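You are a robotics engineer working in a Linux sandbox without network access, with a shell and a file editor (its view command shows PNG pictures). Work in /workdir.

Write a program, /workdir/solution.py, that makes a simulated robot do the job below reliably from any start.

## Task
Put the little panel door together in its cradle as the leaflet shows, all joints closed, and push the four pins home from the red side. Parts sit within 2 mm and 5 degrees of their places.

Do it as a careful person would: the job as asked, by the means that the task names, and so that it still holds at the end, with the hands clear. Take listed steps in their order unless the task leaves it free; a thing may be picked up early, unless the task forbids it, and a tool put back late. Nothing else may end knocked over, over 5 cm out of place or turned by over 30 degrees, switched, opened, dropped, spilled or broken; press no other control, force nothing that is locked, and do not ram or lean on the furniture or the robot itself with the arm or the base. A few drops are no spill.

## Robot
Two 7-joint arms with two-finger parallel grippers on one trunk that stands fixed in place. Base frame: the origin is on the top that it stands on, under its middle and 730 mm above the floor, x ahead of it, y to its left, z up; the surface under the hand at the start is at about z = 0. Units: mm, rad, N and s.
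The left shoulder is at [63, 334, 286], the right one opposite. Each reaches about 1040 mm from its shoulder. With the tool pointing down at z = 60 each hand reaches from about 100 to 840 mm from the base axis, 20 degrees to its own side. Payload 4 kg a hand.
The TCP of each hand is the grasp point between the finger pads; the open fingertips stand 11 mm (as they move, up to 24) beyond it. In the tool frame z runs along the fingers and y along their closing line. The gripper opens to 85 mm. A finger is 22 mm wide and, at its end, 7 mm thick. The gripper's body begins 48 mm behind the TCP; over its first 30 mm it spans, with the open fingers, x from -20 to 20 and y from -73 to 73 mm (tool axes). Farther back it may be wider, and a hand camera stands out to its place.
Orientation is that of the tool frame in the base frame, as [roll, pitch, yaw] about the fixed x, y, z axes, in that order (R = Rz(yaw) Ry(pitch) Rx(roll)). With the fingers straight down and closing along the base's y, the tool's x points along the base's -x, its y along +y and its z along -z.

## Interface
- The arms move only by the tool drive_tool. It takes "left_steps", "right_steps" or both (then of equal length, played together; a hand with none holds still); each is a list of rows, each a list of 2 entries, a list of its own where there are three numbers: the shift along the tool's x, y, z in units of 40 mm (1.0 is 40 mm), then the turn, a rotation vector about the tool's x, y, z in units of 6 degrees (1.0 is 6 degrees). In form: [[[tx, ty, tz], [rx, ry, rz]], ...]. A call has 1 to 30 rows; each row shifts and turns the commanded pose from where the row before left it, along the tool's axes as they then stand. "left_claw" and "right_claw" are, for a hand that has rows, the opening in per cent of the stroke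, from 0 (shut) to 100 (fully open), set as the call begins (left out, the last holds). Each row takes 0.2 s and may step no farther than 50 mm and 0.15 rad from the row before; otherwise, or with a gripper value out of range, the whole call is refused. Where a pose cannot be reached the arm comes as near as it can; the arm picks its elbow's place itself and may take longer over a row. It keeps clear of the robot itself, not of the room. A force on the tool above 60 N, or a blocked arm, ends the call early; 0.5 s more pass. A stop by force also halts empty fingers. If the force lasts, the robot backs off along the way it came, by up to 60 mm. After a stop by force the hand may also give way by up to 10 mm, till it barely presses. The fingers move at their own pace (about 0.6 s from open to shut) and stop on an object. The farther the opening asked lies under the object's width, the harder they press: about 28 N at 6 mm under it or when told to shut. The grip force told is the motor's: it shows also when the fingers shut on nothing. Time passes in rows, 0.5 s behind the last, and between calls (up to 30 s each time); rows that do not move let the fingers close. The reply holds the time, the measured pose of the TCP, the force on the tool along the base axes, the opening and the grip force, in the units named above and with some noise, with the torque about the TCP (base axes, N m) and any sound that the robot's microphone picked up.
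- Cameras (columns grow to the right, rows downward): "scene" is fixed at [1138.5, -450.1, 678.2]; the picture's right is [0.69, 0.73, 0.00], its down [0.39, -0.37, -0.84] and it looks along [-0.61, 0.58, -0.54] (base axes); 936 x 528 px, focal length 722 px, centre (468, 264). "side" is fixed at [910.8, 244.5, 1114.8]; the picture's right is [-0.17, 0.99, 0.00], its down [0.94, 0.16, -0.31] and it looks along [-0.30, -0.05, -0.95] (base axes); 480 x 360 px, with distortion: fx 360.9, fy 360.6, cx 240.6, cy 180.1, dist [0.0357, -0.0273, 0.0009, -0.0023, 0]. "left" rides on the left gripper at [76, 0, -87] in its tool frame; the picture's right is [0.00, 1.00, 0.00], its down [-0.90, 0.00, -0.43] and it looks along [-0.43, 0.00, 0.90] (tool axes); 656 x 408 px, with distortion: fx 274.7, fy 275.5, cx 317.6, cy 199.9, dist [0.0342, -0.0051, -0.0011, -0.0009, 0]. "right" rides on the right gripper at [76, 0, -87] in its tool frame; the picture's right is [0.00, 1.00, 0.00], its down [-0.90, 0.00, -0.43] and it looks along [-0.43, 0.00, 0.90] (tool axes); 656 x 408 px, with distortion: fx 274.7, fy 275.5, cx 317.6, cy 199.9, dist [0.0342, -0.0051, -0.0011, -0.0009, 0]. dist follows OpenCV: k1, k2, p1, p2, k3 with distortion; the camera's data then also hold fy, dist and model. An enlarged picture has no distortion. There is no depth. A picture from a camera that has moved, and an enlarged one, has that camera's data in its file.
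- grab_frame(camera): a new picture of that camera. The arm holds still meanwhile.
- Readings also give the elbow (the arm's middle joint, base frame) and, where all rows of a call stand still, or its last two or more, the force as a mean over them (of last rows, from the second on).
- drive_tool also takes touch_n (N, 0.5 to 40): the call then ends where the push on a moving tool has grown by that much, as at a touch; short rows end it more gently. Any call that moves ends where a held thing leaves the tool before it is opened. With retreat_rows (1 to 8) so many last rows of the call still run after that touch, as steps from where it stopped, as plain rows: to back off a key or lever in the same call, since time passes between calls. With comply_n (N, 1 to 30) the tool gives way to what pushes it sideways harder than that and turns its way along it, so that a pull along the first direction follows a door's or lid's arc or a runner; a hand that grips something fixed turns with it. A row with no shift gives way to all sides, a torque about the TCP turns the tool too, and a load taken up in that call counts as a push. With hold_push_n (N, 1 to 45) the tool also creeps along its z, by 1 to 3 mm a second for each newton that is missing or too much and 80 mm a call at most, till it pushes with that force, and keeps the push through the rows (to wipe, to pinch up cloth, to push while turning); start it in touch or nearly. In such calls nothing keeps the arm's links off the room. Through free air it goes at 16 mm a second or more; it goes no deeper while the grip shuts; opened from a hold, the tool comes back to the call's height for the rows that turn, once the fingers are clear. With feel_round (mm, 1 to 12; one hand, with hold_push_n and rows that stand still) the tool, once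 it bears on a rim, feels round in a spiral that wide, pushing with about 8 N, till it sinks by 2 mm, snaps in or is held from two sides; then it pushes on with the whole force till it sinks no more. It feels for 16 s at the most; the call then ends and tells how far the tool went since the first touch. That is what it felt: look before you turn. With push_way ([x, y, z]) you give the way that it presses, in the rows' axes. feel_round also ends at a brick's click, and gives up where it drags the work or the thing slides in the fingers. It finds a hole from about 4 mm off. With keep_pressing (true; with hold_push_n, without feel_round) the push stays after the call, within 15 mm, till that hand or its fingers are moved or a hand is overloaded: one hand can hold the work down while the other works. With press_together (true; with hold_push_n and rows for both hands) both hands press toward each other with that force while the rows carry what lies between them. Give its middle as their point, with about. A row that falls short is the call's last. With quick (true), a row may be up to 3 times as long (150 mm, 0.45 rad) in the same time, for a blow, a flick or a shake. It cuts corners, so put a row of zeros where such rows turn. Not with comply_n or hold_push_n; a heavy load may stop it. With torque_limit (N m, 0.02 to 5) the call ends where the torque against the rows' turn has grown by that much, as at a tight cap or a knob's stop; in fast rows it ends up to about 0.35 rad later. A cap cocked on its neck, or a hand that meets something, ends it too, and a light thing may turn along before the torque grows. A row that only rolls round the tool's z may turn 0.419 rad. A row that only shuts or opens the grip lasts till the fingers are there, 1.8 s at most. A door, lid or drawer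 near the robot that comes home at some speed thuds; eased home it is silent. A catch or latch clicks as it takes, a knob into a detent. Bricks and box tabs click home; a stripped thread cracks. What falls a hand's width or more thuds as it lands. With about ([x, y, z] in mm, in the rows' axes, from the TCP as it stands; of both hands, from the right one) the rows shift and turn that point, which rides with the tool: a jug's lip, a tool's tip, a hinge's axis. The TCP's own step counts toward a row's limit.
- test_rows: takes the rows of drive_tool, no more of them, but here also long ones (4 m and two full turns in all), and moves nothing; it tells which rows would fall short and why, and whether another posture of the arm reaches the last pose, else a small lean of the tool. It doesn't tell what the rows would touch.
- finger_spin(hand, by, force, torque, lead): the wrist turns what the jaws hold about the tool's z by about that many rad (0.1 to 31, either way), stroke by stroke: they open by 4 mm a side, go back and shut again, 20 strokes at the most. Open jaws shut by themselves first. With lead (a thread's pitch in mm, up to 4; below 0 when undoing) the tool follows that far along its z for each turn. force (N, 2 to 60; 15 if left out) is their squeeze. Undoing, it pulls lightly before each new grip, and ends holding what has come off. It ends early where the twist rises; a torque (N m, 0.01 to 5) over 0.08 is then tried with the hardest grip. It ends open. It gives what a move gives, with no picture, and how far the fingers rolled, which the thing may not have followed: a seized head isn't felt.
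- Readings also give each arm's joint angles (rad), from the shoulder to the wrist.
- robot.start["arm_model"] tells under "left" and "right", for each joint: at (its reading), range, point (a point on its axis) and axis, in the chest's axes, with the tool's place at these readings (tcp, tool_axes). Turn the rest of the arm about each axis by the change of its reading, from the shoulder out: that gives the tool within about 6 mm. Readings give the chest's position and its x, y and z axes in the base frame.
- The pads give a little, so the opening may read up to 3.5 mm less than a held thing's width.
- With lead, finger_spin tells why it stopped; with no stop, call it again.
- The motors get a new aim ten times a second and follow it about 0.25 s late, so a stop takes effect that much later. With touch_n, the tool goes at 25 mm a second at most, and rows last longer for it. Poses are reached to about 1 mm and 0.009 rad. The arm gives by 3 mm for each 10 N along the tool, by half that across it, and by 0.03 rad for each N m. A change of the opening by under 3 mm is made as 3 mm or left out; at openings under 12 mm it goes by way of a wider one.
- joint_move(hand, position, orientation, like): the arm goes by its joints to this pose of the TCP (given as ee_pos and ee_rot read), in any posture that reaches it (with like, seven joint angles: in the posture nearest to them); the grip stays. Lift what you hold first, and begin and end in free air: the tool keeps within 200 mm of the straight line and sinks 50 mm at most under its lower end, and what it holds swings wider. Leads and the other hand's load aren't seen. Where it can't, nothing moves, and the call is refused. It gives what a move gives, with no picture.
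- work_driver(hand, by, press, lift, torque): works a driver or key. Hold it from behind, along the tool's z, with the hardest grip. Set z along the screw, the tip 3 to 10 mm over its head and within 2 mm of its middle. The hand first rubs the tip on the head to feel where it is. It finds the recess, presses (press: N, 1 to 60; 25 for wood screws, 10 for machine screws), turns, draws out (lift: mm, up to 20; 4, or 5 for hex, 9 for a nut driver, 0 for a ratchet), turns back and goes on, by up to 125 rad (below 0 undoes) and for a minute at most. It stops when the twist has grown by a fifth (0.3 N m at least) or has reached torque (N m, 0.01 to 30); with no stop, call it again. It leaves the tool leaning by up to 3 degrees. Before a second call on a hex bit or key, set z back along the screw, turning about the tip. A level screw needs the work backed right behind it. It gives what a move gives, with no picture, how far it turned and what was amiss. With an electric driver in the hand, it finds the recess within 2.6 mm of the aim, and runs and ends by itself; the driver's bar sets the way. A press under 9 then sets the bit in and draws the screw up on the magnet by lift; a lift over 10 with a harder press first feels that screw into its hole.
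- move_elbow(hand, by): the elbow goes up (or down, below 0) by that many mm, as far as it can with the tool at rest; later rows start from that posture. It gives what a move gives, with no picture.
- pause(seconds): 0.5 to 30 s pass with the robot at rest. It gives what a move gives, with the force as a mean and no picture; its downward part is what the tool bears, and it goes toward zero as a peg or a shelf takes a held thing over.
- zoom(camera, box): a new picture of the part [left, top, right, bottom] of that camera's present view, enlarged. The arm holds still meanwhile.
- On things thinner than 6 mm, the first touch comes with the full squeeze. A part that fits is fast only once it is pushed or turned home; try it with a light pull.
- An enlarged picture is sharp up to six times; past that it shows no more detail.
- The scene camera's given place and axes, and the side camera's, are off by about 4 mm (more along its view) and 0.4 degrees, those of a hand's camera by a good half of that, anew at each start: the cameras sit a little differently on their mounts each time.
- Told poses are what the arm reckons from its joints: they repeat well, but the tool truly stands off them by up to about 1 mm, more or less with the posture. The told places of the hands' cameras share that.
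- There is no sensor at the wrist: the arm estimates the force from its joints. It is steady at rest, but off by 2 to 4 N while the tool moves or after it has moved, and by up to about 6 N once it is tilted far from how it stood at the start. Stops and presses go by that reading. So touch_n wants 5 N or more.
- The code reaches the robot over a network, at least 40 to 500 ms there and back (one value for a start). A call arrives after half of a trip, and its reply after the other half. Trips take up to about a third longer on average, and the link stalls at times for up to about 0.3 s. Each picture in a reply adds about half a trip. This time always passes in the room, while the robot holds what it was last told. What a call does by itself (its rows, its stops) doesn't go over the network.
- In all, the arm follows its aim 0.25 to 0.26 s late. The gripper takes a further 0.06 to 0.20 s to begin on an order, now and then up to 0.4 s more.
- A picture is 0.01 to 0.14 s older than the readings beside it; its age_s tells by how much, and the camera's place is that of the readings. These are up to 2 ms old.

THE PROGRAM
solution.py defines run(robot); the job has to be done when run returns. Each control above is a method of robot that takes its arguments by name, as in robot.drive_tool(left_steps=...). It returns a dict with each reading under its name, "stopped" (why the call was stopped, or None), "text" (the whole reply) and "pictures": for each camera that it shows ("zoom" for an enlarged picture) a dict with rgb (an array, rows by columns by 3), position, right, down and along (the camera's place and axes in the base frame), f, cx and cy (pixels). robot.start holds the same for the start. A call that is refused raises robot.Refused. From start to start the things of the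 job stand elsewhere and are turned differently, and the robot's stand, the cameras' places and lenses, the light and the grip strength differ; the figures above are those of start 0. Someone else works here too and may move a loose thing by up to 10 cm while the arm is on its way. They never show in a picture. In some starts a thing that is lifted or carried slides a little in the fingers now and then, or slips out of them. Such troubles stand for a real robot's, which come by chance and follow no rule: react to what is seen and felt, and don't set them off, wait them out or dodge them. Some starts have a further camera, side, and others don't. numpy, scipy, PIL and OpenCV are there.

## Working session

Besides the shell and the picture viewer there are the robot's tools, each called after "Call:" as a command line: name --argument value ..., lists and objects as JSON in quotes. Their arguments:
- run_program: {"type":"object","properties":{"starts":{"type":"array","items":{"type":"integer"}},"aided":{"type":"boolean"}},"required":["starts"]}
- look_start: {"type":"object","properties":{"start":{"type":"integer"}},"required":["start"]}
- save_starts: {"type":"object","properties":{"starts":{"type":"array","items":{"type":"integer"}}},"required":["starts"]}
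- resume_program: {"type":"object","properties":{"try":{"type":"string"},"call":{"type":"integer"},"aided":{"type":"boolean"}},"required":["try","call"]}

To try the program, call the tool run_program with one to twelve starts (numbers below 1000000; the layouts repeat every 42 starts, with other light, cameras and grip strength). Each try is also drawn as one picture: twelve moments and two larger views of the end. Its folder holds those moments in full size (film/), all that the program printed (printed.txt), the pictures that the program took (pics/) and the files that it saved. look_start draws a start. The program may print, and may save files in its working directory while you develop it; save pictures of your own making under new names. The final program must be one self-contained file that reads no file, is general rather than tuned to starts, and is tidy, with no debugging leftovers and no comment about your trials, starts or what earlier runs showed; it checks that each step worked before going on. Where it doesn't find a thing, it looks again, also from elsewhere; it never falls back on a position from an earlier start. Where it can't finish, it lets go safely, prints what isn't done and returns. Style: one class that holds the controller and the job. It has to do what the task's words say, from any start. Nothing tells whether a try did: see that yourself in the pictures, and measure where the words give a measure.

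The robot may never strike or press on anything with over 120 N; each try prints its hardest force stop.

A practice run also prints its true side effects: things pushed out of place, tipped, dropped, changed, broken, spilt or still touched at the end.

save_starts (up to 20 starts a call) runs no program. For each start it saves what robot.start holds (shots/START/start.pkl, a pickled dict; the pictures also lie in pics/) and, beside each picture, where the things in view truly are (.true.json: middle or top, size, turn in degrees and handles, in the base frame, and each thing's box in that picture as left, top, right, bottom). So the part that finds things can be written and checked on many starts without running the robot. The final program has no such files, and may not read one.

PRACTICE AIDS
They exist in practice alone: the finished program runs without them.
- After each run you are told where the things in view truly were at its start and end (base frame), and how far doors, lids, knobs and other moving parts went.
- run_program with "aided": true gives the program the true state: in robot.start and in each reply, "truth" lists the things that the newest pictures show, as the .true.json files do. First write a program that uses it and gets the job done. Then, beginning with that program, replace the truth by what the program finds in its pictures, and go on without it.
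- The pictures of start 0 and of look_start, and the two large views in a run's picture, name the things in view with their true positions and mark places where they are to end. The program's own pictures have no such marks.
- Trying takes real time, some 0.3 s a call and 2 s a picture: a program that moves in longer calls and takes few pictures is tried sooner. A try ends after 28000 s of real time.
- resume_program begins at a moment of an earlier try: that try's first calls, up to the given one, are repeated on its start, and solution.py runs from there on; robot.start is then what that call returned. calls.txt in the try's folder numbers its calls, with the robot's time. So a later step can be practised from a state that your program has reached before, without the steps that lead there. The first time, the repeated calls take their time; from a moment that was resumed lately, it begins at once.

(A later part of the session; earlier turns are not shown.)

```bash
cd /workdir && cat dev/c_vision.py dev/d_find.py
```

```text
# ---------------------------------------------------------------- pictures

DOUBTFUL = 0.45    # with a smaller share of its outline on edges in the pictures, a thing is not there


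def camera_pose(picture):
    axes = np.array([picture["right"], picture["down"], picture["along"]]).T
    return pose(Rotation.from_matrix(axes).as_matrix(), picture["position"])


def view_of(picture, mount_fix, fingers):
    told = camera_pose(picture)
    return Record(rgb=picture["rgb"], told=told, T=told @ mount_fix, fingers=grown(fingers, 2),
                  f=picture["f"], centre=np.array([picture["cx"], picture["cy"]]) - 0.5, cache={})


def cached(work):
    """Keeps what is worked out from a view's pixels with that view."""
    def once(view, *args):
        if (work, args) not in view.cache:
            view.cache[work, args] = work(view, *args)
        return view.cache[work, args]
    return once


def project(view, points):
    p = apply(inverse(view.T), points)
    depth = np.maximum(p[..., 2], 1.0)
    return view.f * p[..., :2] / depth[..., None] + view.centre, depth


def rays(view, uv):
    return unit(np.concatenate([(uv - view.centre) / view.f, np.ones_like(uv[..., :1])], -1)) @ view.T[:3, :3].T


def in_frame(view, uv, margin=4):
    height, width = view.rgb.shape[:2]
    u, v = uv[..., 0], uv[..., 1]
    return (u > margin) & (v > margin) & (u < width - 1 - margin) & (v < height - 1 - margin)


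def pixels(view, uv):
    """Row and column of the pixels nearest to uv."""
    height, width = view.rgb.shape[:2]
    return np.clip(uv[..., 1] + 0.5, 0, height - 1).astype(int), np.clip(uv[..., 0] + 0.5, 0, width - 1).astype(int)


@cached
def tones(view, blur):
    """Brightness, warmth and yellowness, on a log scale so that shade changes only the first."""
    light = np.log(cv2.GaussianBlur(view.rgb.astype(np.float32), (0, 0), blur) + 10)
    return light @ np.float32([[0.35, 1, -1], [0.5, 0, 2], [0.15, -1, -1]])


def box_planes(boxes):
    normals = np.swapaxes(boxes[:, :3, :3], 1, 2)
    normals = np.concatenate([normals, -normals], 1)
    offsets = -np.einsum("bkc,bc->bk", normals, boxes[:, :3, 3]) - np.tile(boxes[:, 3, :3], 2)
    return np.concatenate([normals, offsets[..., None]], -1)


def blocked(points, eye, planes):
    """Which points have one of the convex pieces between them and the eye."""
    start = planes[..., :3] @ points.T + planes[..., 3:] + 0.05
    rate = (planes[..., :3] @ eye + planes[..., 3] + 0.05)[..., None] - start
    t = -start / np.where(np.abs(rate) < 1e-9, 1e-9, rate)
    enter, leave = np.where(rate < -1e-9, t, 0).max(1), np.where(rate < -1e-9, 1, t).min(1)
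    return (np.minimum(leave, 1) > np.maximum(enter, 0) + 5e-4).any(0)


def in_sight(view, part, local, screens, wanted):
    """The numbers of those wanted points of the part that the view shows."""
    eye, world = view.T[:3, 3], apply(part.T, local)
    keep = np.nonzero(wanted & in_frame(view, project(view, world)[0]))[0]
    keep = keep[~blocked(local[keep], apply(inverse(part.T), eye), part.shape.planes)]
    return keep[~blocked(world[keep], eye, box_planes(np.concatenate([view.fingers, grown(screens, -0.8)])))]


def outline(view, part, screens):
    """The points on the part's edges that the view shows, and how its moves shift them across the edges."""
    form, C = part.shape, view.T
    facing = np.einsum("nkc,nc->nk", form.normals, apply(inverse(part.T), C[:3, 3]) - form.points) > 0
    wanted = facing.any(1)
    if form.smooth:
        wanted &= (facing[:, 0] != facing[:, 1]) | (np.prod(form.normals, axis=1).sum(1) < 0.85)
    keep = in_sight(view, part, form.points, screens, wanted)
    points, along = apply(part.T, form.points[keep]), form.along[keep] @ part.T[:3, :3].T
    uv, depth = project(view, points)
    run = (project(view, points + 0.1 * along)[0] - uv) * 10 * form.span[keep, None]
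    across, length = unit(run)[:, ::-1] * (-1, 1), np.linalg.norm(run, axis=1)
    shift = np.c_[across * view.f, -(across * (uv - view.centre)).sum(1)] / depth[:, None] @ C[:3, :3].T
    return Record(view=view, index=keep, points=points, uv=uv, run=run, across=across, scale=view.f / depth,
                  weight=np.minimum(length / 8, 1.5), shift=shift)


def contrast(line, reach):
    """How strong an edge the picture has at each offset across the outline, up to reach mm off."""
    width = max(reach * np.median(line.scale), 2.5)
    step = max(0.5, width / 20)
    offsets = step * np.arange(-np.ceil(width / step) - 3, np.ceil(width / step) + 4)
    image = tones(line.view, 0.6 * 2 ** max(0, round(np.log2(step * 1.3))))
    grid = (line.uv[:, None, None] + line.across[:, None, None] * offsets[:, None, None]
            + line.run[:, None, None] * np.linspace(-0.4, 0.4, 5)[:, None]).astype(np.float32)
    profile = cv2.remap(image, grid.reshape(len(grid), -1, 2), None, cv2.INTER_LINEAR, borderMode=cv2.BORDER_REPLICATE)
    profile = profile.reshape(len(grid), -1, 5, 3).mean(2)
    return offsets[2:-2], np.linalg.norm((profile[:, 4:] - profile[:, :-4]) * (1, 0.7, 0.7), axis=-1), width


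def peaks_of(strength):
    peak = np.zeros(strength.shape)
    peak[:, 1:-1] = (strength[:, 1:-1] > strength[:, :-2]) & (strength[:, 1:-1] >= strength[:, 2:])
    return peak * strength ** 2 / (strength ** 2 + 0.09 ** 2)


def nearest_edges(line, reach):
    """For each point of the outline the offset of the picture's edge in pixels, and how sure that edge is."""
    offsets, strength, width = contrast(line, reach)
    peaks = peaks_of(strength)
    best = np.clip((peaks * np.exp(-2 * (offsets / width) ** 2)).argmax(1), 1, len(offsets) - 2)
    each = np.arange(len(best))
    before, at, after = (strength[each, best + k] for k in (-1, 0, 1))
    fine = np.clip(0.5 * (before - after) / np.minimum(before - 2 * at + after, -1e-6), -0.5, 0.5)
    return offsets[best] + fine * (offsets[1] - offsets[0]), peaks[each, best], width


def outlines(views, parts, screens):
    """The outlines of parts that move as one, about the middle of the first."""
    lines = [outline(view, part, np.concatenate([screens, boxes_of([p for p in parts if p is not part])]))
             for view, part in product(views, parts)]
    for line in lines:
        line.J = np.c_[line.shift, np.cross(line.points - parts[0].T[:3, 3], line.shift)]
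    return [line for line in lines if len(line.uv) > 2]


def nudge(parts, step):
    middle = pose(p=parts[0].T[:3, 3])
    change = nudged(middle, step) @ inverse(middle)
    for part in parts:
        part.T = change @ part.T


def nudged(T, step):
    return pose(turn(step[3:]) @ T[:3, :3], T[:3, 3] + step[:3])


def step_to(A, B):
    return np.r_[B[:3, 3] - A[:3, 3], turn_of(B[:3, :3] @ A[:3, :3].T)]


def freedom(shift, angle, axes=np.eye(3)):
    """How far a pose may be off, in mm and degrees along the axes: the root of its covariance."""
    return np.kron(np.eye(2), axes) * np.r_[np.ones(3) * shift, np.ones(3) * angle * DEG]


def snap(parts, views, screens, free):
    """Searches the poses that free allows for the one whose outline lies best on the pictures' edges."""
    lines = outlines(views, parts, screens)
    if not lines:
        return
    tables = []
    for line in lines:
        spread = np.linalg.norm(line.J @ free, axis=1) / line.scale
        offsets, strength, _ = contrast(line, 2.5 * np.percentile(spread, 80) + 1)
        tables.append((line, offsets, peaks_of(strength).astype(np.float32)))
    rng, kept = np.random.default_rng(0), np.zeros((1, 6))
    for spread, count in ((1.0, 1500), (0.45, 500), (0.2, 400), (0.1, 300)):
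        tried = np.r_[kept, kept[rng.integers(len(kept), size=count)] + spread * rng.normal(size=(count, 6))]
        score = -0.3 * (tried ** 2).sum(1)
        for line, offsets, peaks in tables:
            blur = 0.8 + 3 * spread
            table = np.minimum(cv2.GaussianBlur(peaks, (25, 1), blur) * blur * 2.5, 1)
            table -= table.mean(1, keepdims=True)
            table[:, [0, -1]] = 0
            at = (tried @ (line.J @ free).T - offsets[0]) / (offsets[1] - offsets[0]) + 0.5
            score += table[np.arange(len(table)), np.clip(at, 0, len(offsets) - 1).astype(int)] @ line.weight
        kept = tried[np.argsort(-score)[:max(4, int(24 * spread))]]
    nudge(parts, free @ kept[0])


def fit(parts, views, screens, free, reaches=(2.5, 1.6, 1.0, 0.7), search=True):
    """Moves the parts as one, as far as free lets them, till their edges lie on those in the pictures.

    Returns the covariance of the pose.
    """
    start, prior = parts[0].T, np.linalg.inv(free @ free.T)
    if search:
        snap(parts, views, screens, free)
    for reach in reaches:
        H, g = prior.copy(), prior @ step_to(parts[0].T, start)
        for line in outlines(views, parts, screens):
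            offset, sure, width = nearest_edges(line, reach)
            weight = line.weight * sure / (1 + (3 * offset / width) ** 2) / (1 + (0.25 * line.scale) ** 2)
            H += line.J.T @ (line.J * weight[:, None])
            g += line.J.T @ (weight * offset)
        nudge(parts, np.linalg.solve(H, g))
    return np.linalg.inv(H)


def calibrate(part, views, screens):
    """Fits a standing thing together with the camera's error on its mount, and returns that error."""
    H = np.diag(np.r_[freedom((5, 5, 0.3), (0.1, 0.1, 3)).diagonal(), freedom(2.5, 0.2).diagonal()] ** -2)
    g = np.zeros(12)
    for view in views:
        seen = thing(part.kind, part.T)
        view.T, R = view.told, view.told[:3, :3]
        fit([seen], [view], screens, freedom((4, 4, 3), (0.3, 0.3, 0.8)))
        spread = fit([seen], [view], screens, freedom(10, 3), search=False) + freedom(0.2, 0.03) ** 2
        lever = np.cross(R.T, (seen.T - view.T)[:3, 3]).T
        J = np.c_[np.eye(6), -np.block([[R, lever], [0 * R, R]])]
        H += J.T @ np.linalg.solve(spread, J)
        g += J.T @ np.linalg.solve(spread, step_to(part.T, seen.T))
    step = np.linalg.solve(H, g)
    part.T = nudged(part.T, step[:6])
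    return nudged(pose(), step[6:])


def edge_support(parts, views, screens, within=0.8):
    """The share of the parts' outline that lies on edges in the pictures, and how much outline shows."""
    found = total = 0.0
    for line in outlines(views, parts, screens):
        offset, sure, _ = nearest_edges(line, within)
        found += line.weight @ (sure * np.exp(-0.5 * (offset / np.maximum(within * line.scale, 0.9)) ** 2))
        total += line.weight.sum()
    return found / max(total, 1e-6), total


def refit(parts, views, screens, freedoms, enough=0.68):
    """Fits the parts with ever more freedom till the pictures bear them out; returns how far they do."""
    best, seen = 0.0, parts
    for free in freedoms:
        tried = [thing(part.kind, part.T) for part in parts]
        fit(tried, views, screens, free)
        share = edge_support(tried, views, screens)[0]
        if share > best + 0.04:
            best, seen = share, tried
        if best > enough:
            break
    for part, other in zip(parts, seen if best > DOUBTFUL else parts):
        part.T = other.T
    return best


# ---------------------------------------------------------------- finding things

@cached
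def colour_maps(view):
    """For each colour, how well each pixel agrees with it, from -1 to 1."""
    light, warm, yellow = np.moveaxis(tones(view, 1.0), -1, 0)
    agree, table = np.zeros((7,) + light.shape, np.float32), np.percentile(warm, 60)
    agree[OAK] = np.minimum((yellow - 0.13) / 0.06, (warm - 0.3) / 0.1)
    agree[OAK] = np.where(view.rgb[..., 1] > 215, np.maximum(agree[OAK], (yellow - 0.02) / 0.06), agree[OAK])
    agree[BEECH] = np.minimum((yellow - 0.02) / 0.08, (warm - 0.2) / 0.15)
    agree[GREY] = (table - 0.2 - warm) / 0.1
    agree[PAPER] = np.minimum((table - 0.08 - warm) / 0.1, (light - np.median(light) + 0.3) / 0.2)
    agree[RED] = np.minimum((-0.2 - yellow) / 0.08, (-0.25 * warm - yellow) / 0.08)
    agree[WALNUT] = np.minimum((0.05 - yellow) / 0.06, (warm - 0.2) / 0.15)
    return np.tanh(agree)


@cached
def edge_maps(view, blur):
    """For each of twelve directions, how much nearer each pixel is to such an edge than those round it."""
    image = tones(view, 0.8) * np.float32([1, 0.7, 0.7])
    gx, gy = cv2.Sobel(image, -1, 1, 0) / 4, cv2.Sobel(image, -1, 0, 1) / 4
    xx, xy, yy = (gx * gx).sum(-1), (gx * gy).sum(-1), (gy * gy).sum(-1)
    angle, strength = 0.5 * np.arctan2(2 * xy, xx - yy), np.sqrt(np.hypot(2 * xy, xx - yy))
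    ridge = cv2.Canny(*(np.int16(1000 * strength * f(angle)) for f in (np.cos, np.sin)), 30, 50, L2gradient=True) > 0
    sure = ridge * strength ** 2 / (strength ** 2 + 0.09 ** 2)
    maps = []
    for k in range(12):
        edges = np.float32(sure * np.exp(-(wrap(2 * angle - k * np.pi / 6) / 0.5) ** 2))
        near = np.minimum(cv2.GaussianBlur(edges, (0, 0), blur) * 2.5 * blur, 1)
        maps.append(np.float16(near - cv2.blur(near, (31, 31))))
    return np.array(maps)


def on_edges(view, uv, run, blur=1.5):
    direction = np.rint(np.arctan2(run[..., 1], run[..., 0]) * 12 / np.pi + 6).astype(int) % 12
    return edge_maps(view, blur)[(direction, *pixels(view, uv))] * in_frame(view, uv)


@cached
def segments(view):
    """The straight edges of a view, as the pixels at their ends, the longest first."""
    image, detector = tones(view, 0.5), cv2.createLineSegmentDetector(quant=1.5)
    found = [detector.detect(np.uint8(np.clip(128 + (image - np.median(image, (0, 1))) @ mix, 0, 255)))[0]
             for mix in ((80, 0, 0), (0, 110, 110))]
    ends = np.concatenate([np.zeros((0, 1, 4))] + [f for f in found if f is not None]).reshape(-1, 2, 2)
    length = np.linalg.norm(ends[:, 1] - ends[:, 0], axis=1)
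    return ends[np.argsort(-length)[:(length > 16).sum()]]


def segments_beside(view, colour, most):
    """The longest straight edges that have this colour on one side."""
    ends = segments(view)
    run = ends[:, 1] - ends[:, 0]
    along = ends[:, :1] + np.linspace(0.1, 0.9, 7)[:, None] * run[:, None]
    side = 3 * unit(run)[:, None, ::-1] * (-1, 1)
    agree = [colour_maps(view)[colour][pixels(view, along + s * side)].mean(1) for s in (-1, 1)]
    return ends[np.maximum(*agree) > -0.05][:most]


def rough_scores(form, poses, views, count=70, blur=1.5):
    """How well the pictures bear out a thing of this shape at each pose, whatever may hide it."""
    rng = np.random.default_rng(0)
    odds = form.span * form.convex
    k = rng.choice(len(odds), min(count, np.count_nonzero(odds)), replace=False, p=odds / odds.sum())
    s = slice(0, count // 2)
    score, poses = np.zeros(len(poses)), poses.astype(np.float32)
    for view, first in product(views, range(0, len(poses), 4000)):
        M = inverse(view.T) @ poses[first:first + 4000]
        eye = inverse(M)[:, :3, 3]

        def pixel(points):
            p = apply(M, points)
            return view.f * p[..., :2] / np.maximum(p[..., 2:], 1) + view.centre

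        def facing(normals, points):
            return eye @ normals.T > (normals * points).sum(1)
< truncated lines 322-345 >
...max(0))
    marks = np.stack([apply(poses @ same, tips) for same in form.same], 1)
    left, chosen = np.arange(len(poses)), []
    while len(left) and len(chosen) < most:
        chosen.append(left[0])
        left = left[np.linalg.norm(marks[left] - marks[left[0], 0], axis=-1).max(-1).min(-1) > gap]
    return poses[chosen]


STANDING = (3, 3, 0.4), (0.1, 0.1, 1.2)
LANDMARK_EDGES = {"cradle": (RED, [((0, -45, 40), X, 130), ((0, -65, 40), X, 130)]),
                  "leaflet": (PAPER, [((0, -96, 1), X, 210), ((0, 55, 263), X, 210)])}
LANDMARK_EDGES["rail board"] = LANDMARK_EDGES["stile board"] = (
    GREY, [((s * 125, 0, 9), Y, 155) for s in (-1, 1)] + [((0, s * 155, 9), X, 125) for s in (-1, 1)])


def find_standing(kind, views, known):
    """A thing that stands on the table: its best pose with one of its level edges on an edge in a picture."""
    colour, edges = LANDMARK_EDGES[kind]
    poses = [np.zeros((0, 4, 4))]
    for view, (middle, way, half) in product(views, edges):
        look = rays(view, segments_beside(view, colour, 60))
        ends = view.T[:3, 3] + look * (middle[2] - view.T[2, 3]) / np.minimum(look[..., 2:], -1e-3)
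        for a, b in ends:
            slack = half - np.linalg.norm(b - a) / 2
            if -10 < slack < 0.7 * half and np.linalg.norm(a) < 1300:
                yaw = np.arctan2(*(b - a)[1::-1]) - np.arctan2(way[1], way[0]) + np.array([[0], [np.pi]])
                R, shift = axis_turn(Z, yaw), np.arange(-slack - 10, slack + 11, 8)[:, None]
                poses.append(pose(R, (a + b) / 2 + shift * unit(b - a) - R @ middle).reshape(-1, 4, 4))
    poses, form, screens = np.concatenate(poses), SHAPES[kind], boxes_of(known)
    best = Record(score=-np.inf)
    poses = distinct(form, poses, rough_scores(form, poses, views, 90, 2.5), 10, 25)
    for T in [*poses, *poses[:3] @ pose(turn(np.pi * Z))]:
        found = thing(kind, T)
        fit([found], views, screens, freedom((8, 8, 0.4), (0.1, 0.1, 2)), (4, 3, 2))
        share, amount = edge_support([found], views, screens, 2.5)
        found.share, found.amount, found.colour = share, amount, colour_support(found, views, screens)
        found.score = (share - 0.4 + 0.3 * found.colour) * np.sqrt(amount)
        if found.score > best.score and clearance(boxes_of([found]), screens) > -6:
            best = found
    return best


def lines_in_space(views, colour, centre, radius, screens, most):
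    """Straight edges of things of this colour round centre, matched between views, as the points at their ends."""
    looks = [rays(view, segments_beside(view, colour, 140)) for view in views]
    lines = [np.zeros((0, 2, 3))]
    for (one, a), (other, b) in combinations(zip(views, looks), 2):
        eye, base = one.T[:3, 3], other.T[:3, 3] - one.T[:3, 3]
        normals, own = unit(np.cross(b[:, 0], b[:, 1])), unit(np.cross(a[:, 0], a[:, 1]))
        i, j = np.nonzero(np.abs(own @ normals.T) < np.cos(7 * DEG))
        rate = np.einsum("nkc,nc->nk", a[i], normals[j])
        ends = eye + a[i] * ((normals[j] @ base)[:, None] / np.where(np.abs(rate) < 1e-6, 1e-6, rate))[..., None]
        run = b[j, 1] - b[j, 0]
        at = np.einsum("nkc,nc->nk", unit(ends - eye - base) - b[j, :1], run) / (run ** 2).sum(1)[:, None]
        overlap = np.minimum(at.max(1), 1) - np.maximum(at.min(1), 0)
        length = np.linalg.norm(ends[:, 1] - ends[:, 0], axis=1)
        lines.append(ends[(overlap > 0.6 * np.minimum(np.ptp(at, axis=1), 1)) & (length > 28) & (length < 285)
                          & (ends[..., 2].min(1) > -4) & (ends[..., 2].max(1) < 260)
                          & (np.linalg.norm(ends.mean(1) - centre, axis=1) < radius)])
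    lines = np.concatenate(lines)
    points = lines[:, :1] + np.linspace(0.05, 0.95, 9)[:, None] * (lines[:, 1:] - lines[:, :1])
    taken = inside(box_planes(grown(screens, 2.0)), points.reshape(-1, 3)).reshape(-1, 9).mean(1)
    lines, points = lines[taken < 0.6], points[taken < 0.6]
    length, score = np.linalg.norm(lines[:, 1] - lines[:, 0], axis=1), np.zeros(len(lines))
    for view in views:
        uv = project(view, points)[0]
        score += np.maximum(on_edges(view, uv, uv[:, -1:] - uv[:, :1], 1.0).mean(1), 0) ** 2
    left, chosen = np.argsort(-score * np.minimum(length, 110) ** 0.3), []
    while len(left) and len(chosen) < most:
        a, b = lines[left[0]]
        chosen.append(left[0])
        left = left[np.linalg.norm(np.cross(lines[left] - a, unit(b - a)), axis=-1).max(1) > 3.5]
    return lines[chosen]


# The axis along which a part's long edges run, half their length, and how far they lie from its middle.
LONG_EDGES = {"stile": [(X, 135, 18, 9)], "end rail": [(Z, RAIL_BODY, 18, 9)],
              "panel": [(Z, 62.5, 47.5, 2.6), (X, 46, 66, 1.5)]}


def poses_on_lines(form, edge, lines, views):
    """Poses of a part that put this edge of it on one of the lines."""
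    axis, half, wide, thick = edge
    slack = half - np.linalg.norm(lines[:, 1] - lines[:, 0], axis=1) / 2
    lines, slack = lines[slack > -8], np.maximum(slack[slack > -8], 0) + 3
    way = unit(lines[:, 1] - lines[:, 0])
    rolls = pose(axis_turn(Z, np.linspace(0, 2 * np.pi, int(wide * 4 / 3), endpoint=False)))
    corners = np.concatenate([rolls @ pose(frame(axis, Y).T, (wide, side, 0)) for side in (-thick, thick)])
    poses = pose(frame(way, Z + 1e-3 * X), lines.mean(1))[:, None] @ corners
    score = rough_scores(form, poses.reshape(-1, 4, 4), views, 40).reshape(poses.shape[:2])
    poses = np.take_along_axis(poses, np.argsort(-score)[:, :4, None, None], 1)
    poses = np.concatenate([np.zeros((0, 4, 4, 4))] + [shifted(T, np.arange(-s, s, 4)[:, None, None] * w)
                                                      for T, s, w in zip(poses, slack, way)]).reshape(-1, 4, 4)
    return poses[apply(poses, form.corners)[..., 2].min(1) > -7]


def variants(part):
    """What the part might also be, as far as its outer size tells."""
    if part.kind == "panel":
        return [thing("panel", part.T)]
    if part.kind == "stile":
        return [thing("stile", part.T @ pose(turn(angle * X))) for angle in (0, np.pi)]
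    return [thing("centre rail", part.T)] + [thing("end rail", part.T @ pose(turn(angle * Z))) for angle in (0, np.pi)]


def judge(part, views, screens, within=1.2):
    """Scores a part that has been fitted: the edges that it explains, less those that it lacks."""
    part.share, part.amount = edge_support([part], views, screens, within)
    part.colour = colour_support(part, views, screens)
    part.score = (part.share - 0.42 + 0.25 * min(part.colour - 0.4, 0.1)) * part.amount
    return part.score


def loose(part, shift, reach):
    """The freedom to shift by that much and to turn till the part's far points have moved by reach."""
    size = np.abs(part.shape.corners).max(0)
    return freedom(shift, np.minimum(reach / DEG / np.hypot(size[[1, 2, 0]], size[[2, 0, 1]]), 8), part.T[:3, :3])


def best_variant(part, views, screens):
    """Makes the part the variant that fits best."""
    options = variants(part)
    for option in options:
        fit([option], views, screens, loose(option, 1.5, 1.5), (1.5, 1.0))
        judge(option, views, screens)
    vars(part).update(vars(max(options, key=lambda option: option.score)))


def tone_step(part, view, screens, inner, outer, normal):
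    """How much the inner points of a face differ in tone from the outer ones beside them, and how well that shows.

    inner is (n, 3), outer is (n, k, 3), both in the part's frame.
    """
    points = np.concatenate([inner[:, None], outer], 1)
    flat = points.reshape(-1, 3)
    shown = np.zeros(len(flat), bool)
    shown[in_sight(view, part, flat + 0.3 * normal, screens, ~shown)] = True
    shown = shown.reshape(len(inner), -1).all(1)
    facing = unit(apply(inverse(part.T), view.T[:3, 3]) - inner.mean(0)) @ normal
    if facing < 0.2 or shown.mean() < 0.25:
        return 0.0, 0.0
    uv, depth = project(view, apply(part.T, points[shown].reshape(-1, 3)))
    tone = tones(view, 0.6)[pixels(view, uv)].reshape(shown.sum(), -1, 3)
    step = np.linalg.norm(np.median(tone[:, 1:] - tone[:, :1], axis=0), axis=-1).min()
    return step, np.clip(6 * facing * view.f / depth.mean() - 2, 0, 5) / 5 * min(2 * shown.mean(), 1)


def groove_sign(part, views, screens, face, along):
    """The evidence for a groove in the face with this middle, from points at these offsets along it."""
    inner = face + along + np.linspace(-1.5, 1.5, 3)[np.arange(len(along)) % 3, None] * Y
    steps = [tone_step(part, view, screens, inner, (face + along)[:, None] + (5.6 * Y, -5.6 * Y), unit(face))
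             for view in views]
    return sum(sure * np.clip((step - 0.13) / 0.07, -1, 1) for step, sure in steps)


def hole_sign(part, views, screens):
    """The evidence for holes in a rail's tenons."""
    sign = 0.0
    for view, side, end in product(views, (1, -1), (1, -1)):
        hole = np.array((0, 2.8 * side, 71 * end))
        step, sure = tone_step(part, view, screens, circle(hole, 1.6, Y, 8),
                               circle(hole, 0.5, Y, 8)[:, None] + (7 * X, -7 * X), side * Y)
        sign += 0.5 * sure * np.clip((step - 0.2) / 0.1, -1, 1)
    return sign


def identify(part, views, screens):
    """The variant of a stile or rail that its grooves and holes point to, and by how much it leads."""
    if part.kind == "stile":
        along = np.r_[-100:-18:6, 20:101:6][:, None] * X
        signs = [groove_sign(part, views, screens, s * 18 * Z, along) for s in (1, -1)]
        pattern = [(1, -1), (-1, 1)]
    else:
        signs = [groove_sign(part, views, screens, s * 18 * X, np.r_[-52:53:4][:, None] * Z) for s in (1, -1)]
        signs.append(hole_sign(part, views, screens))
        pattern = [(1, 1, -1), (1, -1, 1), (-1, 1, 1)]
    odds = np.array(pattern) @ np.tanh(np.array(signs) / 2)
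    return variants(part)[odds.argmax()], np.diff(np.sort(odds))[-1]


def find_wooden(kind, count, views, known, centre, radius):
    """Up to count rails, stiles or panels, lying any way, that are not among the known things."""
    found, form = [], SHAPES[kind]
    for _ in range(count + 1):
        screens = np.concatenate([ROOM[:1], boxes_of(known + found)])
        lines = lines_in_space(views, form.spot_colours[0], centre, radius, screens[1:], 70)
        poses = np.concatenate([poses_on_lines(form, edge, lines, views) for edge in LONG_EDGES[kind]])
        poses = poses[clearance(placed(poses, form.boxes), screens, 1) > -7]
        tried = [thing(kind, T) for T in distinct(form, poses, rough_scores(form, poses, views), 16, 12)]
        for part in tried:
            fit([part], views, screens, loose(part, 3, 3), (2, 1.3))
            judge(part, views, screens)
        before = len(found)
        for part in sorted(tried, key=lambda part: -part.score):
            screens = np.concatenate([ROOM[:1], boxes_of(known + found)])
            if len(found) == count or part.share < 0.42 or clearance(boxes_of([part]), screens) < -6:
                continue
            for shift in (5, 2):
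                fit([part], views, screens, loose(part, shift, shift), (2, 1.3))
                best_variant(part, views, screens)
            if (part.share > (0.55 if len(found) == before else 0.68) and part.share + 0.4 * part.colour > 0.72
                    and part.amount > 50 and clearance(boxes_of([part]), screens) > -3.5):
                found.append(part)
        if len(found) in (before, count):
            break
    return found


@cached
def red_spots(view):
    """The middles and areas, in pixels, of the view's red patches."""
    light, warm, yellow = np.moveaxis(tones(view, 1.0), -1, 0)
    red = (warm - yellow) / 2
    mask = np.uint8((yellow < np.median(yellow) - 0.25) & (red > 0.4) & (yellow < -0.4 * red))
    _, _, stats, middles = cv2.connectedComponentsWithStats(cv2.morphologyEx(mask, cv2.MORPH_OPEN, np.ones((3, 3))))
    return middles[1:], stats[1:, cv2.CC_STAT_AREA]


def find_pins(count, views, known):
    """Up to count pins, lying or standing, that are not among the known things."""
    form, heads = SHAPES["pin"], [np.zeros((0, 3))]
    for view, height in product(views, (7.5, 16.5, 38, 47)):
        middles, areas = red_spots(view)
        look = rays(view, middles)
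        far = (height - view.T[2, 3]) / np.minimum(look[:, 2], -1e-3)
        size = areas * (far / view.f) ** 2 * np.abs(look @ view.T[:3, 2]) ** 3
        heads.append((view.T[:3, 3] + look * far[:, None])[(size > 70) & (size < 1100) & (far < 800)])
    heads, found = np.concatenate(heads), []
    fixed = np.concatenate([ROOM[1:], boxes_of(known)])
    heads = heads[~inside(box_planes(grown(fixed, 2)), heads)]
    votes = np.zeros(len(heads))
    for view in views:
        uv = project(view, heads)[0]
        votes += (colour_maps(view)[RED][pixels(view, uv)] + 0.5) * in_frame(view, uv)
    heads = heads[np.argsort(-votes)[:min(60, (votes > 0.5).sum())]]
    yaw = np.arange(24) * 15 * DEG
    turns = np.concatenate([frame(turn(yaw[:, None] * Z) @ (np.cos(tip) * X + np.sin(tip) * Z), Z) for tip in (0, 0.3)]
                           + [[np.eye(3), turn(np.pi * X)]])
    poses = (pose(turns, heads[:, None]) @ pose(p=(0, 0, -12))).reshape(-1, 4, 4)
    for _ in range(count + 2):
        screens = np.concatenate([ROOM[:1], boxes_of(known + found)])
        poses = poses[clearance(placed(poses, form.boxes), screens, 1) > -5]
        if len(found) == count or not len(poses):
            break
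        scores = rough_scores(form, poses, views, 60)
        near = np.linalg.norm(apply(poses, [12 * Z])[:, 0] - apply(poses[scores.argmax()], 12 * Z), axis=1) < 14
        tried = []
        for i in np.nonzero(near)[0][np.argsort(-scores[near])]:
            if len(tried) < 5 and all(poses[i, :3, 2] @ other.T[:3, 2] < 0.9 for other in tried):
                tried.append(thing("pin", poses[i]))
        for part, shift in product(tried, (3, 1.5)):
            fit([part], views, screens, loose(part, shift, shift), (2, 1.3))
            judge(part, views, screens)
        best, poses = max(tried, key=lambda part: part.score), poses[~near]
        if best.share > 0.58 and best.colour > 0.25 and best.amount > 40 and clearance(boxes_of([best]), screens) > -3.5:
            found.append(best)
    return found


def find_panels(board, views, known):
    """The panels in the board's stands that are not among the known things."""
    found, screens = [], boxes_of(known)
    for at in PANEL_STANDS:
        panel = thing("panel", board.T @ pose(p=at) @ PANEL_IN_STAND)
        if clearance(boxes_of([panel]), boxes_of([t for t in known if t.kind == "panel"])) > 0:
            fit([panel], views, screens, freedom(1, (2, 1, 1), panel.T[:3, :3]))
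            judge(panel, views, screens)
            log("panel", panel.share, panel.amount, panel.colour)
            if panel.share > 0.35 and panel.colour > 0.2 and panel.amount > 30:
                found.append(panel)
    return found
```

```bash
cd /workdir && sed -n 74,108p dev/d_find.py; cat dev/d_grasp.py dev/e_motion.py
```

```text
        def pixel(points):
            p = apply(M, points)
            return view.f * p[..., :2] / np.maximum(p[..., 2:], 1) + view.centre

        def facing(normals, points):
            return eye @ normals.T > (normals * points).sum(1)

        uv, spots = pixel(form.points[k]), pixel(form.spots[s])
        shown = facing(form.normals[k, 0], form.points[k]) | facing(form.normals[k, 1], form.points[k])
        edges = shown * on_edges(view, uv, pixel(form.points[k] + form.along[k]) - uv, blur)
        agree = colour_maps(view)[(form.spot_colours[s], *pixels(view, spots))] * in_frame(view, spots)
        score[first:first + 4000] += edges.mean(1) + 0.4 * (agree * facing(form.spot_normals[s], form.spots[s])).mean(1)
    return score / len(views)


def colour_support(part, views, screens):
    """How well the part's faces have their colours in the pictures, from -1 to 1."""
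    form, agree = part.shape, [np.zeros(1)]
    for view in views:
        toward = unit(apply(inverse(part.T), view.T[:3, 3]) - form.spots)
        keep = in_sight(view, part, form.spots, screens, (toward * form.spot_normals).sum(1) > 0.25)
        uv = project(view, apply(part.T, form.spots[keep]))[0]
        agree.append(colour_maps(view)[(form.spot_colours[keep], *pixels(view, uv))])
    return np.concatenate(agree).mean()


def distinct(form, poses, scores, most, gap):
    """The best poses that lie at least gap mm from each better one."""
    poses = poses[np.argsort(-scores)[:3000]]
    tips = form.boxes[:, :3, 3].mean(0) + np.diag(np.abs(form.corners).max(0))
    marks = np.stack([apply(poses @ same, tips) for same in form.same], 1)
    left, chosen = np.arange(len(poses)), []
    while len(left) and len(chosen) < most:
        chosen.append(left[0])
        left = left[np.linalg.norm(marks[left] - marks[left[0], 0], axis=-1).max(-1).min(-1) > gap]


# ---------------------------------------------------------------- grasps and places

def grasps_on(closing, width, along, face, tips, enough, toll=0.0):
    """Grasps that close along an axis on a pair of faces, as rows of (pose, width, cost).

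    face and tips give the faces' extent and the fingertips' places, along and across; enough is the
    area of pad on the face that makes a full grip.
    """
    axes = np.array([along, np.cross(closing, along)])
    pad = np.array(list(product(np.arange(0.5, 38), np.arange(-10.5, 11))))
    low, high = np.array([span(face[0]), span(face[1])]).T
    for angle, tip in product(np.arange(24) * 15 * DEG, product(*tips)):
        c, s = np.cos(angle), np.sin(angle)
        touch = tip - pad @ np.array([(c, s), (-s, c)])
        touch = touch[((touch > low) & (touch < high)).all(1)]
        if len(touch) > 0.4 * enough:
            way = (c, s) @ axes
            cost = toll + 4 * max(1 - len(touch) / enough, 0) + abs(touch[:, 0].mean() - (low + high)[0] / 2) / 40
            for sign in (1, -1):
                yield pose(frame(way, sign * closing), tip @ axes - fingertip(width) * way), width, cost


def grasp_table(kind, *sets):
    """The grasps that leave the open hand clear of the part, without those that its symmetry repeats."""
    form, rows, seen = SHAPES[kind], [], set()
    for G, width, cost in (row for rows_of_set in sets for row in rows_of_set):
        key = min(tuple(np.round(S @ G + 1e-3, 1).ravel() + 0.0) for S in form.same[::len(form.same) // 12 * 6 or 1])
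        if key not in seen:
            seen.add(key)
            rows.append((G, width, cost))
    G, width, cost = map(np.array, zip(*rows))
    free = clearance(placed(G, HAND_BODY), form.boxes) > 3
    for each in np.unique(width):
        free[width == each] &= clearance(placed(G[width == each], finger_boxes(each + 7)), form.boxes) > 1.5
    return Record(G=G[free], width=width[free], cost=cost[free])


def rail_grasps(kind):
    places = (-45, -30, -15, 0, 15, 30, 45)
    return grasp_table(kind, grasps_on(X, 36, Z, (RAIL_BODY, 9), (places, (-6, -3, 0, 3, 6)), 270),
                       grasps_on(Y, 18, Z, (RAIL_BODY, 18), (places, (-12, -5, 5, 12)), 400),
                       *(grasps_on(X, 19.7, Z, ((s * 61, s * 80)[::s], 2.8), ((s * 64, s * 73), (-5, 0, 5)), 100, toll=7)
                         for s in (-1, 1)))


GRASPS = {
    "stile": grasp_table("stile", grasps_on(Y, 18, X, (135, 18), ((-60, -25, 0, 25, 60), (-8, -5, -2, 2, 5, 8)), 400),
                         grasps_on(Y, 18, X, (135, 18), ((-115, -90, 90, 115), (-2, 2)), 400, toll=5),
                         grasps_on(Y, 18, X, (135, 18), ((-25, 0, 25), (-11, 11)), 250, toll=5),
                         grasps_on(Z, 36, X, (135, 9), ((-60, 0, 60), (-6, -2, 2, 6)), 300)),
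    "end rail": rail_grasps("end rail"), "centre rail": rail_grasps("centre rail"),
    "panel": grasp_table("panel", grasps_on(Y, 13.8, X, (24.6, 43.6), ((-10, 0, 10), (-28, -18, 0, 18, 28)), 480)),
    "pin": grasp_table("pin", grasps_on(Y, 15, Z, ((PIN_NECK, PIN_END), 1),
                                        ((2, 6, 10, 14, 18), (-10, -5, -3, -1, 1, 3, 5, 10)), 40),
                       grasps_on(Z, 52, X, (2, 2), ((-5, 0, 5), (-5, 0, 5)), 16, toll=6))}


def presses():
    """The tool's poses, in a pin's frame, that set the shut fingers' tip or its edge on the pin's head."""
    G = []
    for angle, sign in product(np.array([0, 30, 45, 60, 75]) * DEG, (1, -1)):
        way = turn(angle * Y) @ -Z
        G.append(pose(frame(way, sign * Y), PIN_END * Z - 11 * (angle > 0) * np.cross(way, Y) - fingertip(0) * way))
    return Record(G=np.array(G), width=np.zeros(len(G)), cost=np.zeros(len(G)))


PRESSES = presses()
SCOOP_OPENING, PANEL_LENGTH = 50.0, 133.0
PANEL_ENDS = np.array([same @ pose(p=(0, -1.3, -PANEL_LENGTH / 2)) for same in SHAPES["panel"].same])


def scooping(path, slope, roll, bite):
    """The tool's poses that set a fingertip bite mm under a flat panel's end, tip the panel up and go down over it.

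    path holds the end's poses as it is first pushed along, with z across the panel and y up. In the last pose
    the panel's foot lies in the plane on which the fingers close.
    """
    share, foot = np.linspace(0, 1, 22)[:, None], pose(p=PANEL_LENGTH * Z)
    tipped = path[-1] @ foot @ pose(turn((58 * DEG + np.arcsin(path[-1, 2, 2])) * share * X)) @ inverse(foot)
    pad = np.r_[path[:1] @ pose(turn(slope * X), -7 * Z), path @ pose(turn(slope * X), 3 * Z),
                tipped @ pose(turn((slope + (13 * DEG - slope) * share) * X), (3 + 10 * share ** 2) * Z)]
    pad = np.r_[pad, pad[-1] @ pose(p=np.linspace(0, 37 - bite, 5)[1:, None] * Z)]
    return pad @ pose(turn(roll * Z), (0, SCOOP_OPENING / 2, bite - fingertip(SCOOP_OPENING)))


# The side that is up where a part is laid down, and the angle from which it is left to fall on that side.
RESTS_ON = {"stile": [(Z, 0), (-Z, 0), (Y, 0)], "end rail": [(Y, 0), (X, 0), (-X, 0), (Y, 48), (Y, -48)],
            "centre rail": [(Y, 0), (X, 0), (Y, 48)], "panel": [], "pin": [(Y, 0)]}


def stop_on(T, out, place=None, aloft=False, after=None, snag=0.0):
    """An end of a part's move, at T, with the vector along which the part leaves it or comes to it.

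    It is a place in the door, a meeting aloft, or else a spot where the part lies, or falls over to after.
    snag tells how far the part has to push others aside to leave.
    """
    return Record(T=T, out=out, place=place, aloft=aloft, after=T if after is None else after, snag=snag)


def slot(name, kind, p, R=None, out=Z, depth=24.0, yields=False):
    """A part's place in the cradle's frame, entered from depth mm away toward out.

    Where something yields to a miss, the force does not tell of one.
    """
    return Record(name=name, kind=kind, T=pose(R, p), out=out, depth=depth, yields=yields, part=None)


def job_steps():
    """The leaflet's steps, each with the places that it fills."""
    sides = ((-1, "first"), (1, "second"))
    return [[slot("bottom stile", "stile", (0, 0, 58))],
            [slot("centre rail", "centre rail", (0, 0, 135))]
            + [slot(f"{name} end rail", "end rail", (s * MORTISE_PITCH, 0, 135), turn(np.pi * (s > 0) * Z))
               for s, name in sides],
            [slot(f"{name} panel", "panel", (s * MORTISE_PITCH / 2, 0, 134.8), depth=126) for s, name in sides],
            [slot("top stile", "stile", (0, 0, 212), turn(np.pi * X), yields=True)],
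            *([slot(f"{name} {level} pin", "pin", (s * MORTISE_PITCH, -9 + PIN_NECK, z), frame(-Y, Z), -Y)
               for s, name in sides] for level, z in (("lower", 64), ("upper", 206)))]


# ---------------------------------------------------------------- the controller and the job

BACK = 100.0    # how far behind a grasp the open hand starts and ends
HOVER = 30.0    # how far short of its way in a carried part arrives
STROKE = 10.0    # how far the door's top may be made to lean
ROOMS = 0.8, -1.5    # the least room round the hand that a plan may leave, and as a last resort
LYING, UPRIGHT, TALLEST = 45.0, 175.0, 265.0    # how high things may stand that have not been found


def other_hand(hand):
    return HANDS[hand == "left"]


class Stuck(Exception):
    """The job cannot go on."""


class DoorJob:
    SWIVELS = np.array([0, 0.25, -0.25, 0.5, -0.5, 0.8, -0.8])

    def __init__(self, robot):
        self.robot = robot
        self.reading = start = robot.start
        chest = pose(np.array(start["chest axes"]).T, start["chest position"])
        self.arms = {hand: arm_from_model(start["arm_model"][hand], chest) for hand in HANDS}
        self.lens = start["pictures"]
        self.mount = {hand: inverse(self.tool(hand)) @ camera_pose(self.lens[hand]) for hand in HANDS}
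        self.mount_fix, self.registered = {camera: pose() for camera in self.lens}, False
        self.held = {hand: None for hand in HANDS}
        self.things, self.cradle, self.boards = [], None, ()
        self.steps, self.doubted, self.reviewed = job_steps(), False, False
        self.failed, self.least_room = {hand: [] for hand in HANDS}, ROOMS[0]
        self.unknown_height = TALLEST
        self.walls = np.array([wall(0 * X, -X, 50)] + [wall(0 * X, unit((-1, s, 0)), 305) for s in (-1, 1)])

    # ------------------------------------------------------------ readings

    def tool(self, hand):
        return pose(Rotation.from_euler("xyz", self.reading[hand + "_ee_rot"]).as_matrix(),
                    self.reading[hand + "_ee_pos"])

    def joints(self, hand):
        return np.array(self.reading[hand + "_joint angles"])

    def opening(self, hand):
        return float(np.clip(self.reading[hand + "_opening"], 0, 85))

    def force(self, hand):
        return np.array(self.reading[hand + "_ft_force"])

    def note(self, reading):
        """Takes in a reply and moves what the hands hold along with them."""
        self.reading = reading
        for hand, hold in self.held.items():
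            if hold:
                hold.part.T = trued(self.tool(hand) @ hold.in_tool)
        return reading

    # ------------------------------------------------------------ moving

    def drive(self, hand, poses, opening=None, start=None, **options):
        """Drives through the poses, one row each; tells whether all rows ran."""
        poses = [self.tool(hand) if start is None else start, *poses]
        steps = [inverse(A) @ B for A, B in zip(poses, poses[1:])]
        rows = [[list(step[:3, 3] / 40), list(turn_of(step[:3, :3]) / (6 * DEG))] for step in steps]
        if opening is not None:
            options[hand + "_claw"] = float(np.clip(opening / 0.85, 0, 100))
        for first in range(0, len(rows), 30):
            if self.note(self.robot.drive_tool(**{hand + "_steps": rows[first:first + 30]}, **options))["stopped"]:
                return False
        return True

    def move(self, hand, T, speed=30.0, **options):
        """Moves straight to T, easing in and out, by at most speed mm a row."""
        start = self.tool(hand)
        distance, angle = apart(start, T)
        rows = int(np.ceil(1.4 * max(distance / speed, angle / (speed * 0.004), 0.5)))
        share = np.arange(1, rows + 1) / rows
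        return self.drive(hand, between(start, T, share - np.sin(2 * np.pi * share) * 0.06), **options)

    def set_opening(self, hand, opening):
        self.drive(hand, [self.tool(hand)], opening)

    def obstacles(self, hand, *leave_out):
        """The boxes of the room and of the known things, but for those left out and what the hand holds."""
        held = [self.held[hand].part] if self.held[hand] else []
        return np.concatenate([ROOM, self.walls, self.screens(*leave_out, *held)])

    def traffic(self, hand):
        """What a travelling hand keeps clear of besides: the other arm, and things that have not been found."""
        other = other_hand(hand)
        return np.concatenate([[box(3000, 3000, (0, self.unknown_height))],
                               grown(placed(self.tool(other), self.load_boxes(other)), 4),
                               grown(link_boxes(self.arms[other], self.joints(other)), 15)])

    def load_boxes(self, hand):
        """The hand with what it holds, in the tool's frame."""
        hold = self.held[hand]
        return np.concatenate([hand_boxes(self.opening(hand))]
                              + ([placed(hold.in_tool, hold.part.shape.boxes)] if hold else []))

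    def reach(self, hand, stations, fixed, near=None):
        """For runs of tool poses (n, stations, 4, 4), the best posture at the first and its cost."""
        arm = self.arms[hand]
        q, room = postures(arm, stations[:, :, None], self.SWIVELS)
        room = np.where(np.abs(q - q[:, :1]).max((1, 3)) < 1.3, room.min(1), -1)
        cost = np.where(room > 0.1, 6 * np.maximum(0.4 - room, 0) + 0.8 * self.SWIVELS ** 2, np.inf)
        if near is not None:
            cost += 0.25 * np.abs(q[:, 0] - near).max(-1)
        i, j = np.nonzero(np.isfinite(cost))
        if len(i):
            gap = clearance(link_boxes(arm, q[i, :, j]), fixed, 40).min(-1)
            cost[i, j] += np.where(gap > 5, (40 - gap) / 40, np.inf)
        best = cost.argmin(1)
        each = np.arange(len(best))
        return q[each, 0, best], cost[each, best]

    def off_table(self, points):
        """How far the points lie outside the strip of table that the two boards span."""
        start, end = (board.T[:2, 3] for board in self.boards)
        along = np.clip((points[..., :2] - start) @ (end - start) / np.sum((end - start) ** 2), 0, 1)
        return np.maximum(np.linalg.norm(points[..., :2] - start - along[..., None] * (end - start), axis=-1) - 120, 0)

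    def route(self, hand, goal):
        """Postures to pass on a free way to the goal posture, or None."""
        arm, load, groups = self.arms[hand], self.load_boxes(hand), (self.obstacles(hand), self.traffic(hand))
        start, rng = self.joints(hand), np.random.default_rng(0)

        def gaps(q):
            moving = placed(forward(arm, q)[0], load), link_boxes(arm, q)
            return np.stack([clearance(boxes, fixed) for boxes, fixed in product(moving, groups)], -1)

        def free(a, b, margin):
            q = np.linspace(a, b, 3 + int(np.abs(b - a) @ (45, 45, 35, 35, 25, 25, 8)))
            gap, T = gaps(q), forward(arm, q)[0]
            way = np.r_[0, np.cumsum(np.linalg.norm(np.diff(apply(T, 100 * np.eye(3)), axis=0), axis=-1).max(-1))][:, None]
            wanted = np.minimum(gap[0] + margin / 360 * way, gap[-1] + margin / 360 * (way[-1] - way)) - 2
            return (gap >= np.minimum(wanted, margin)).all()

        def raised(q):
            T = forward(arm, q)[0]
            return ([track(arm, q, shifted(T, rise * Z)) for rise in (30, 70, 160)]
                    + [q - (0, lift, 0, 0, 0, 0, 0) for lift in (0.1, 0.25, 0.55)]
                    + [np.r_[q[0], 0.1, 0, 1.3, 0, 1.6, q[6]]])

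        def lowered(share, rise):
            q = start + share * (goal - start)
            return track(arm, q, pose(forward(arm, q)[0][:3, :3], (1 - share, share) @ ends + rise * Z))

        def lengths_of(nodes):
            """The length of the leg between each two postures; a load makes high and outlying legs count more."""
            legs, exposure = nodes - nodes[:, None], 0.0
            if self.held[hand]:
                way = forward(arm, nodes[:, None] + np.linspace(0.1, 0.9, 5)[:, None, None, None] * legs)[0][..., :3, 3]
                exposure = np.mean(np.maximum(way[..., 2] - ends[:, 2].max(), 0) / 100 + self.off_table(way) / 50, 0)
            return np.abs(legs).max(-1) * (1 + exposure) + 0.3

        ends = forward(arm, [start, goal])[0][:, :3, 3]
        if lengths_of(np.array([start, goal]))[0, 1] < np.abs(goal - start).max() + 0.6 and free(start, goal, 18):
            return [goal]
        nodes = raised(start) + raised(goal)
        if self.held[hand]:
            nodes += [lowered(share, rise) for share in (0.25, 0.5, 0.75) for rise in (0, 60, 130)]
        nodes = np.r_[nodes, rng.choice(nodes, 50) + rng.normal(size=(50, 7)) * rng.uniform(0.05, 0.4, (50, 1))]
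        inside_limits = ((nodes > arm.limits[:, 0] + 0.05) & (nodes < arm.limits[:, 1] - 0.05)).all(1)
        nodes = np.r_[[start, goal], nodes[inside_limits & (gaps(nodes) > 18).all(1)][:40]]
        for margin in (18, 7):
            lengths, passed = lengths_of(nodes), set()
            while (toward := dijkstra(lengths, indices=1, return_predecessors=True)[1])[0] >= 0:
                path = [0]
                while path[-1] != 1:
                    path.append(toward[path[-1]])
                for i, j in set(zip(path, path[1:])) - passed:
                    lengths[i, j] = lengths[j, i] = lengths[i, j] * free(nodes[i], nodes[j], margin)
                    passed.add((i, j))
                if lengths[path[:-1], path[1:]].all():
                    return list(nodes[path[1:]])
        return None

    def swing(self, hand, goal):
        """Turns the joints to the goal posture, in legs that each keep near a straight line."""
        arm, start = self.arms[hand], self.joints(hand)
        T = forward(arm, np.linspace(start, goal, 15))[0]
        way = T[:, :3, 3]
        if (np.linalg.norm(way - np.linspace(way[0], way[-1], 15), axis=1).max() < 130
                and way[:, 2].min() > way[[0, -1], 2].min() - 35):
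            try:
                return not self.note(self.robot.joint_move(
                    hand=hand, position=list(way[-1]), like=list(goal),
                    orientation=list(Rotation.from_matrix(T[-1, :3, :3]).as_euler("xyz"))))["stopped"]
            except self.robot.Refused:
                log("refused", hand, start, goal, way[0], way[-1])
                if np.abs(goal - start).max() < 0.7:
                    rows = 2 + int(np.abs(goal - start) @ (30, 30, 25, 25, 15, 15, 12))
                    arrived = self.drive(hand, forward(arm, np.linspace(start, goal, rows)[1:])[0], start=T[0])
                    return arrived and apart(self.tool(hand), T[-1])[0] < 15
        return self.swing(hand, (start + goal) / 2) and self.swing(hand, goal)

    def travel(self, hand, T, q):
        """Brings the tool to T in about the posture q; tells whether it got there."""
        way = self.route(hand, track(self.arms[hand], q, T))
        return way is not None and all(self.swing(hand, goal) for goal in way)

    def travel_to_any(self, hand, poses, penalty=0.0):
        """Travels to whichever of the poses is free and easiest to reach."""
        fixed = np.concatenate([self.obstacles(hand), self.traffic(hand)])
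        q, cost = self.reach(hand, poses[:, None], fixed, self.joints(hand))
        cost += penalty + np.where(clearance(placed(poses, self.load_boxes(hand)), fixed) > 20, 0, np.inf)
        return any(self.travel(hand, poses[i], q[i]) for i in np.argsort(cost)[:4] if np.isfinite(cost[i]))

    def park(self, hand):
        side = 1 if hand == "left" else -1
        poses = pose(pointing_down(np.arange(12) * 30 * DEG), (400, side * 590, 420))
        return apart(self.tool(hand), poses[0])[0] < 30 or self.travel_to_any(hand, poses)

    # ------------------------------------------------------------ looking

    def zoom(self, camera, T, centre, radius):
        """A picture from the camera, which stands at T, enlarged round the ball that is given."""
        lens, p = self.lens[camera], apply(inverse(T), centre)
        size, depth = np.array(lens["rgb"].shape[1::-1], float), max(p[2], 30)
        half = size / 2 * np.clip(2 * lens["f"] * radius / depth / size[1], 1 / 6, 1)
        middle = np.clip(lens["f"] * p[:2] / depth + (lens["cx"], lens["cy"]), half, size - half)
        return self.robot.zoom(camera=camera, box=list(np.r_[middle - half, middle + half]))["pictures"]["zoom"]

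    def shoot(self, hand, centre, radius):
        """A view from the hand's camera as it stands."""
        picture = self.zoom(hand, self.tool(hand) @ self.mount[hand], centre, radius)
        other = other_hand(hand)
        return view_of(picture, self.mount_fix[hand], np.concatenate(
            [placed(self.tool(hand), finger_boxes(self.opening(hand))), placed(self.tool(other), hand_boxes(self.opening(other)))]))

    def face(self, hand, centre, distance, toward):
        """Takes the camera to about that distance from centre, that way; tells whether it could."""
        poses, penalty = [], []
        for lean, scale in product((1, 0.6), (1, 0.85, 1.2)):
            way = unit(Z + lean * (unit(toward) - Z))
            eye = centre + way * distance * scale
            for pitch, side in ((12, 0), (0, 0), (25, 0), (12, 18), (12, -18)):
                yaw = np.arange(18) * 20 * DEG
                R = frame(-way, pointing_down(yaw)[..., 1]) @ turn((side * DEG, pitch * DEG, 0))
                poses.append(pose(R, eye - R @ self.mount[hand][:3, 3]))
                penalty.append(np.full(18, 3 * (1 - lean) + 3 * abs(scale - 1) + 0.02 * (abs(pitch - 12) + abs(side))))
        return self.travel_to_any(hand, np.concatenate(poses), np.concatenate(penalty))

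    def look(self, hand, centre, radius, distance, toward=Z):
        return self.shoot(hand, centre, radius) if self.face(hand, centre, distance, toward) else None
```

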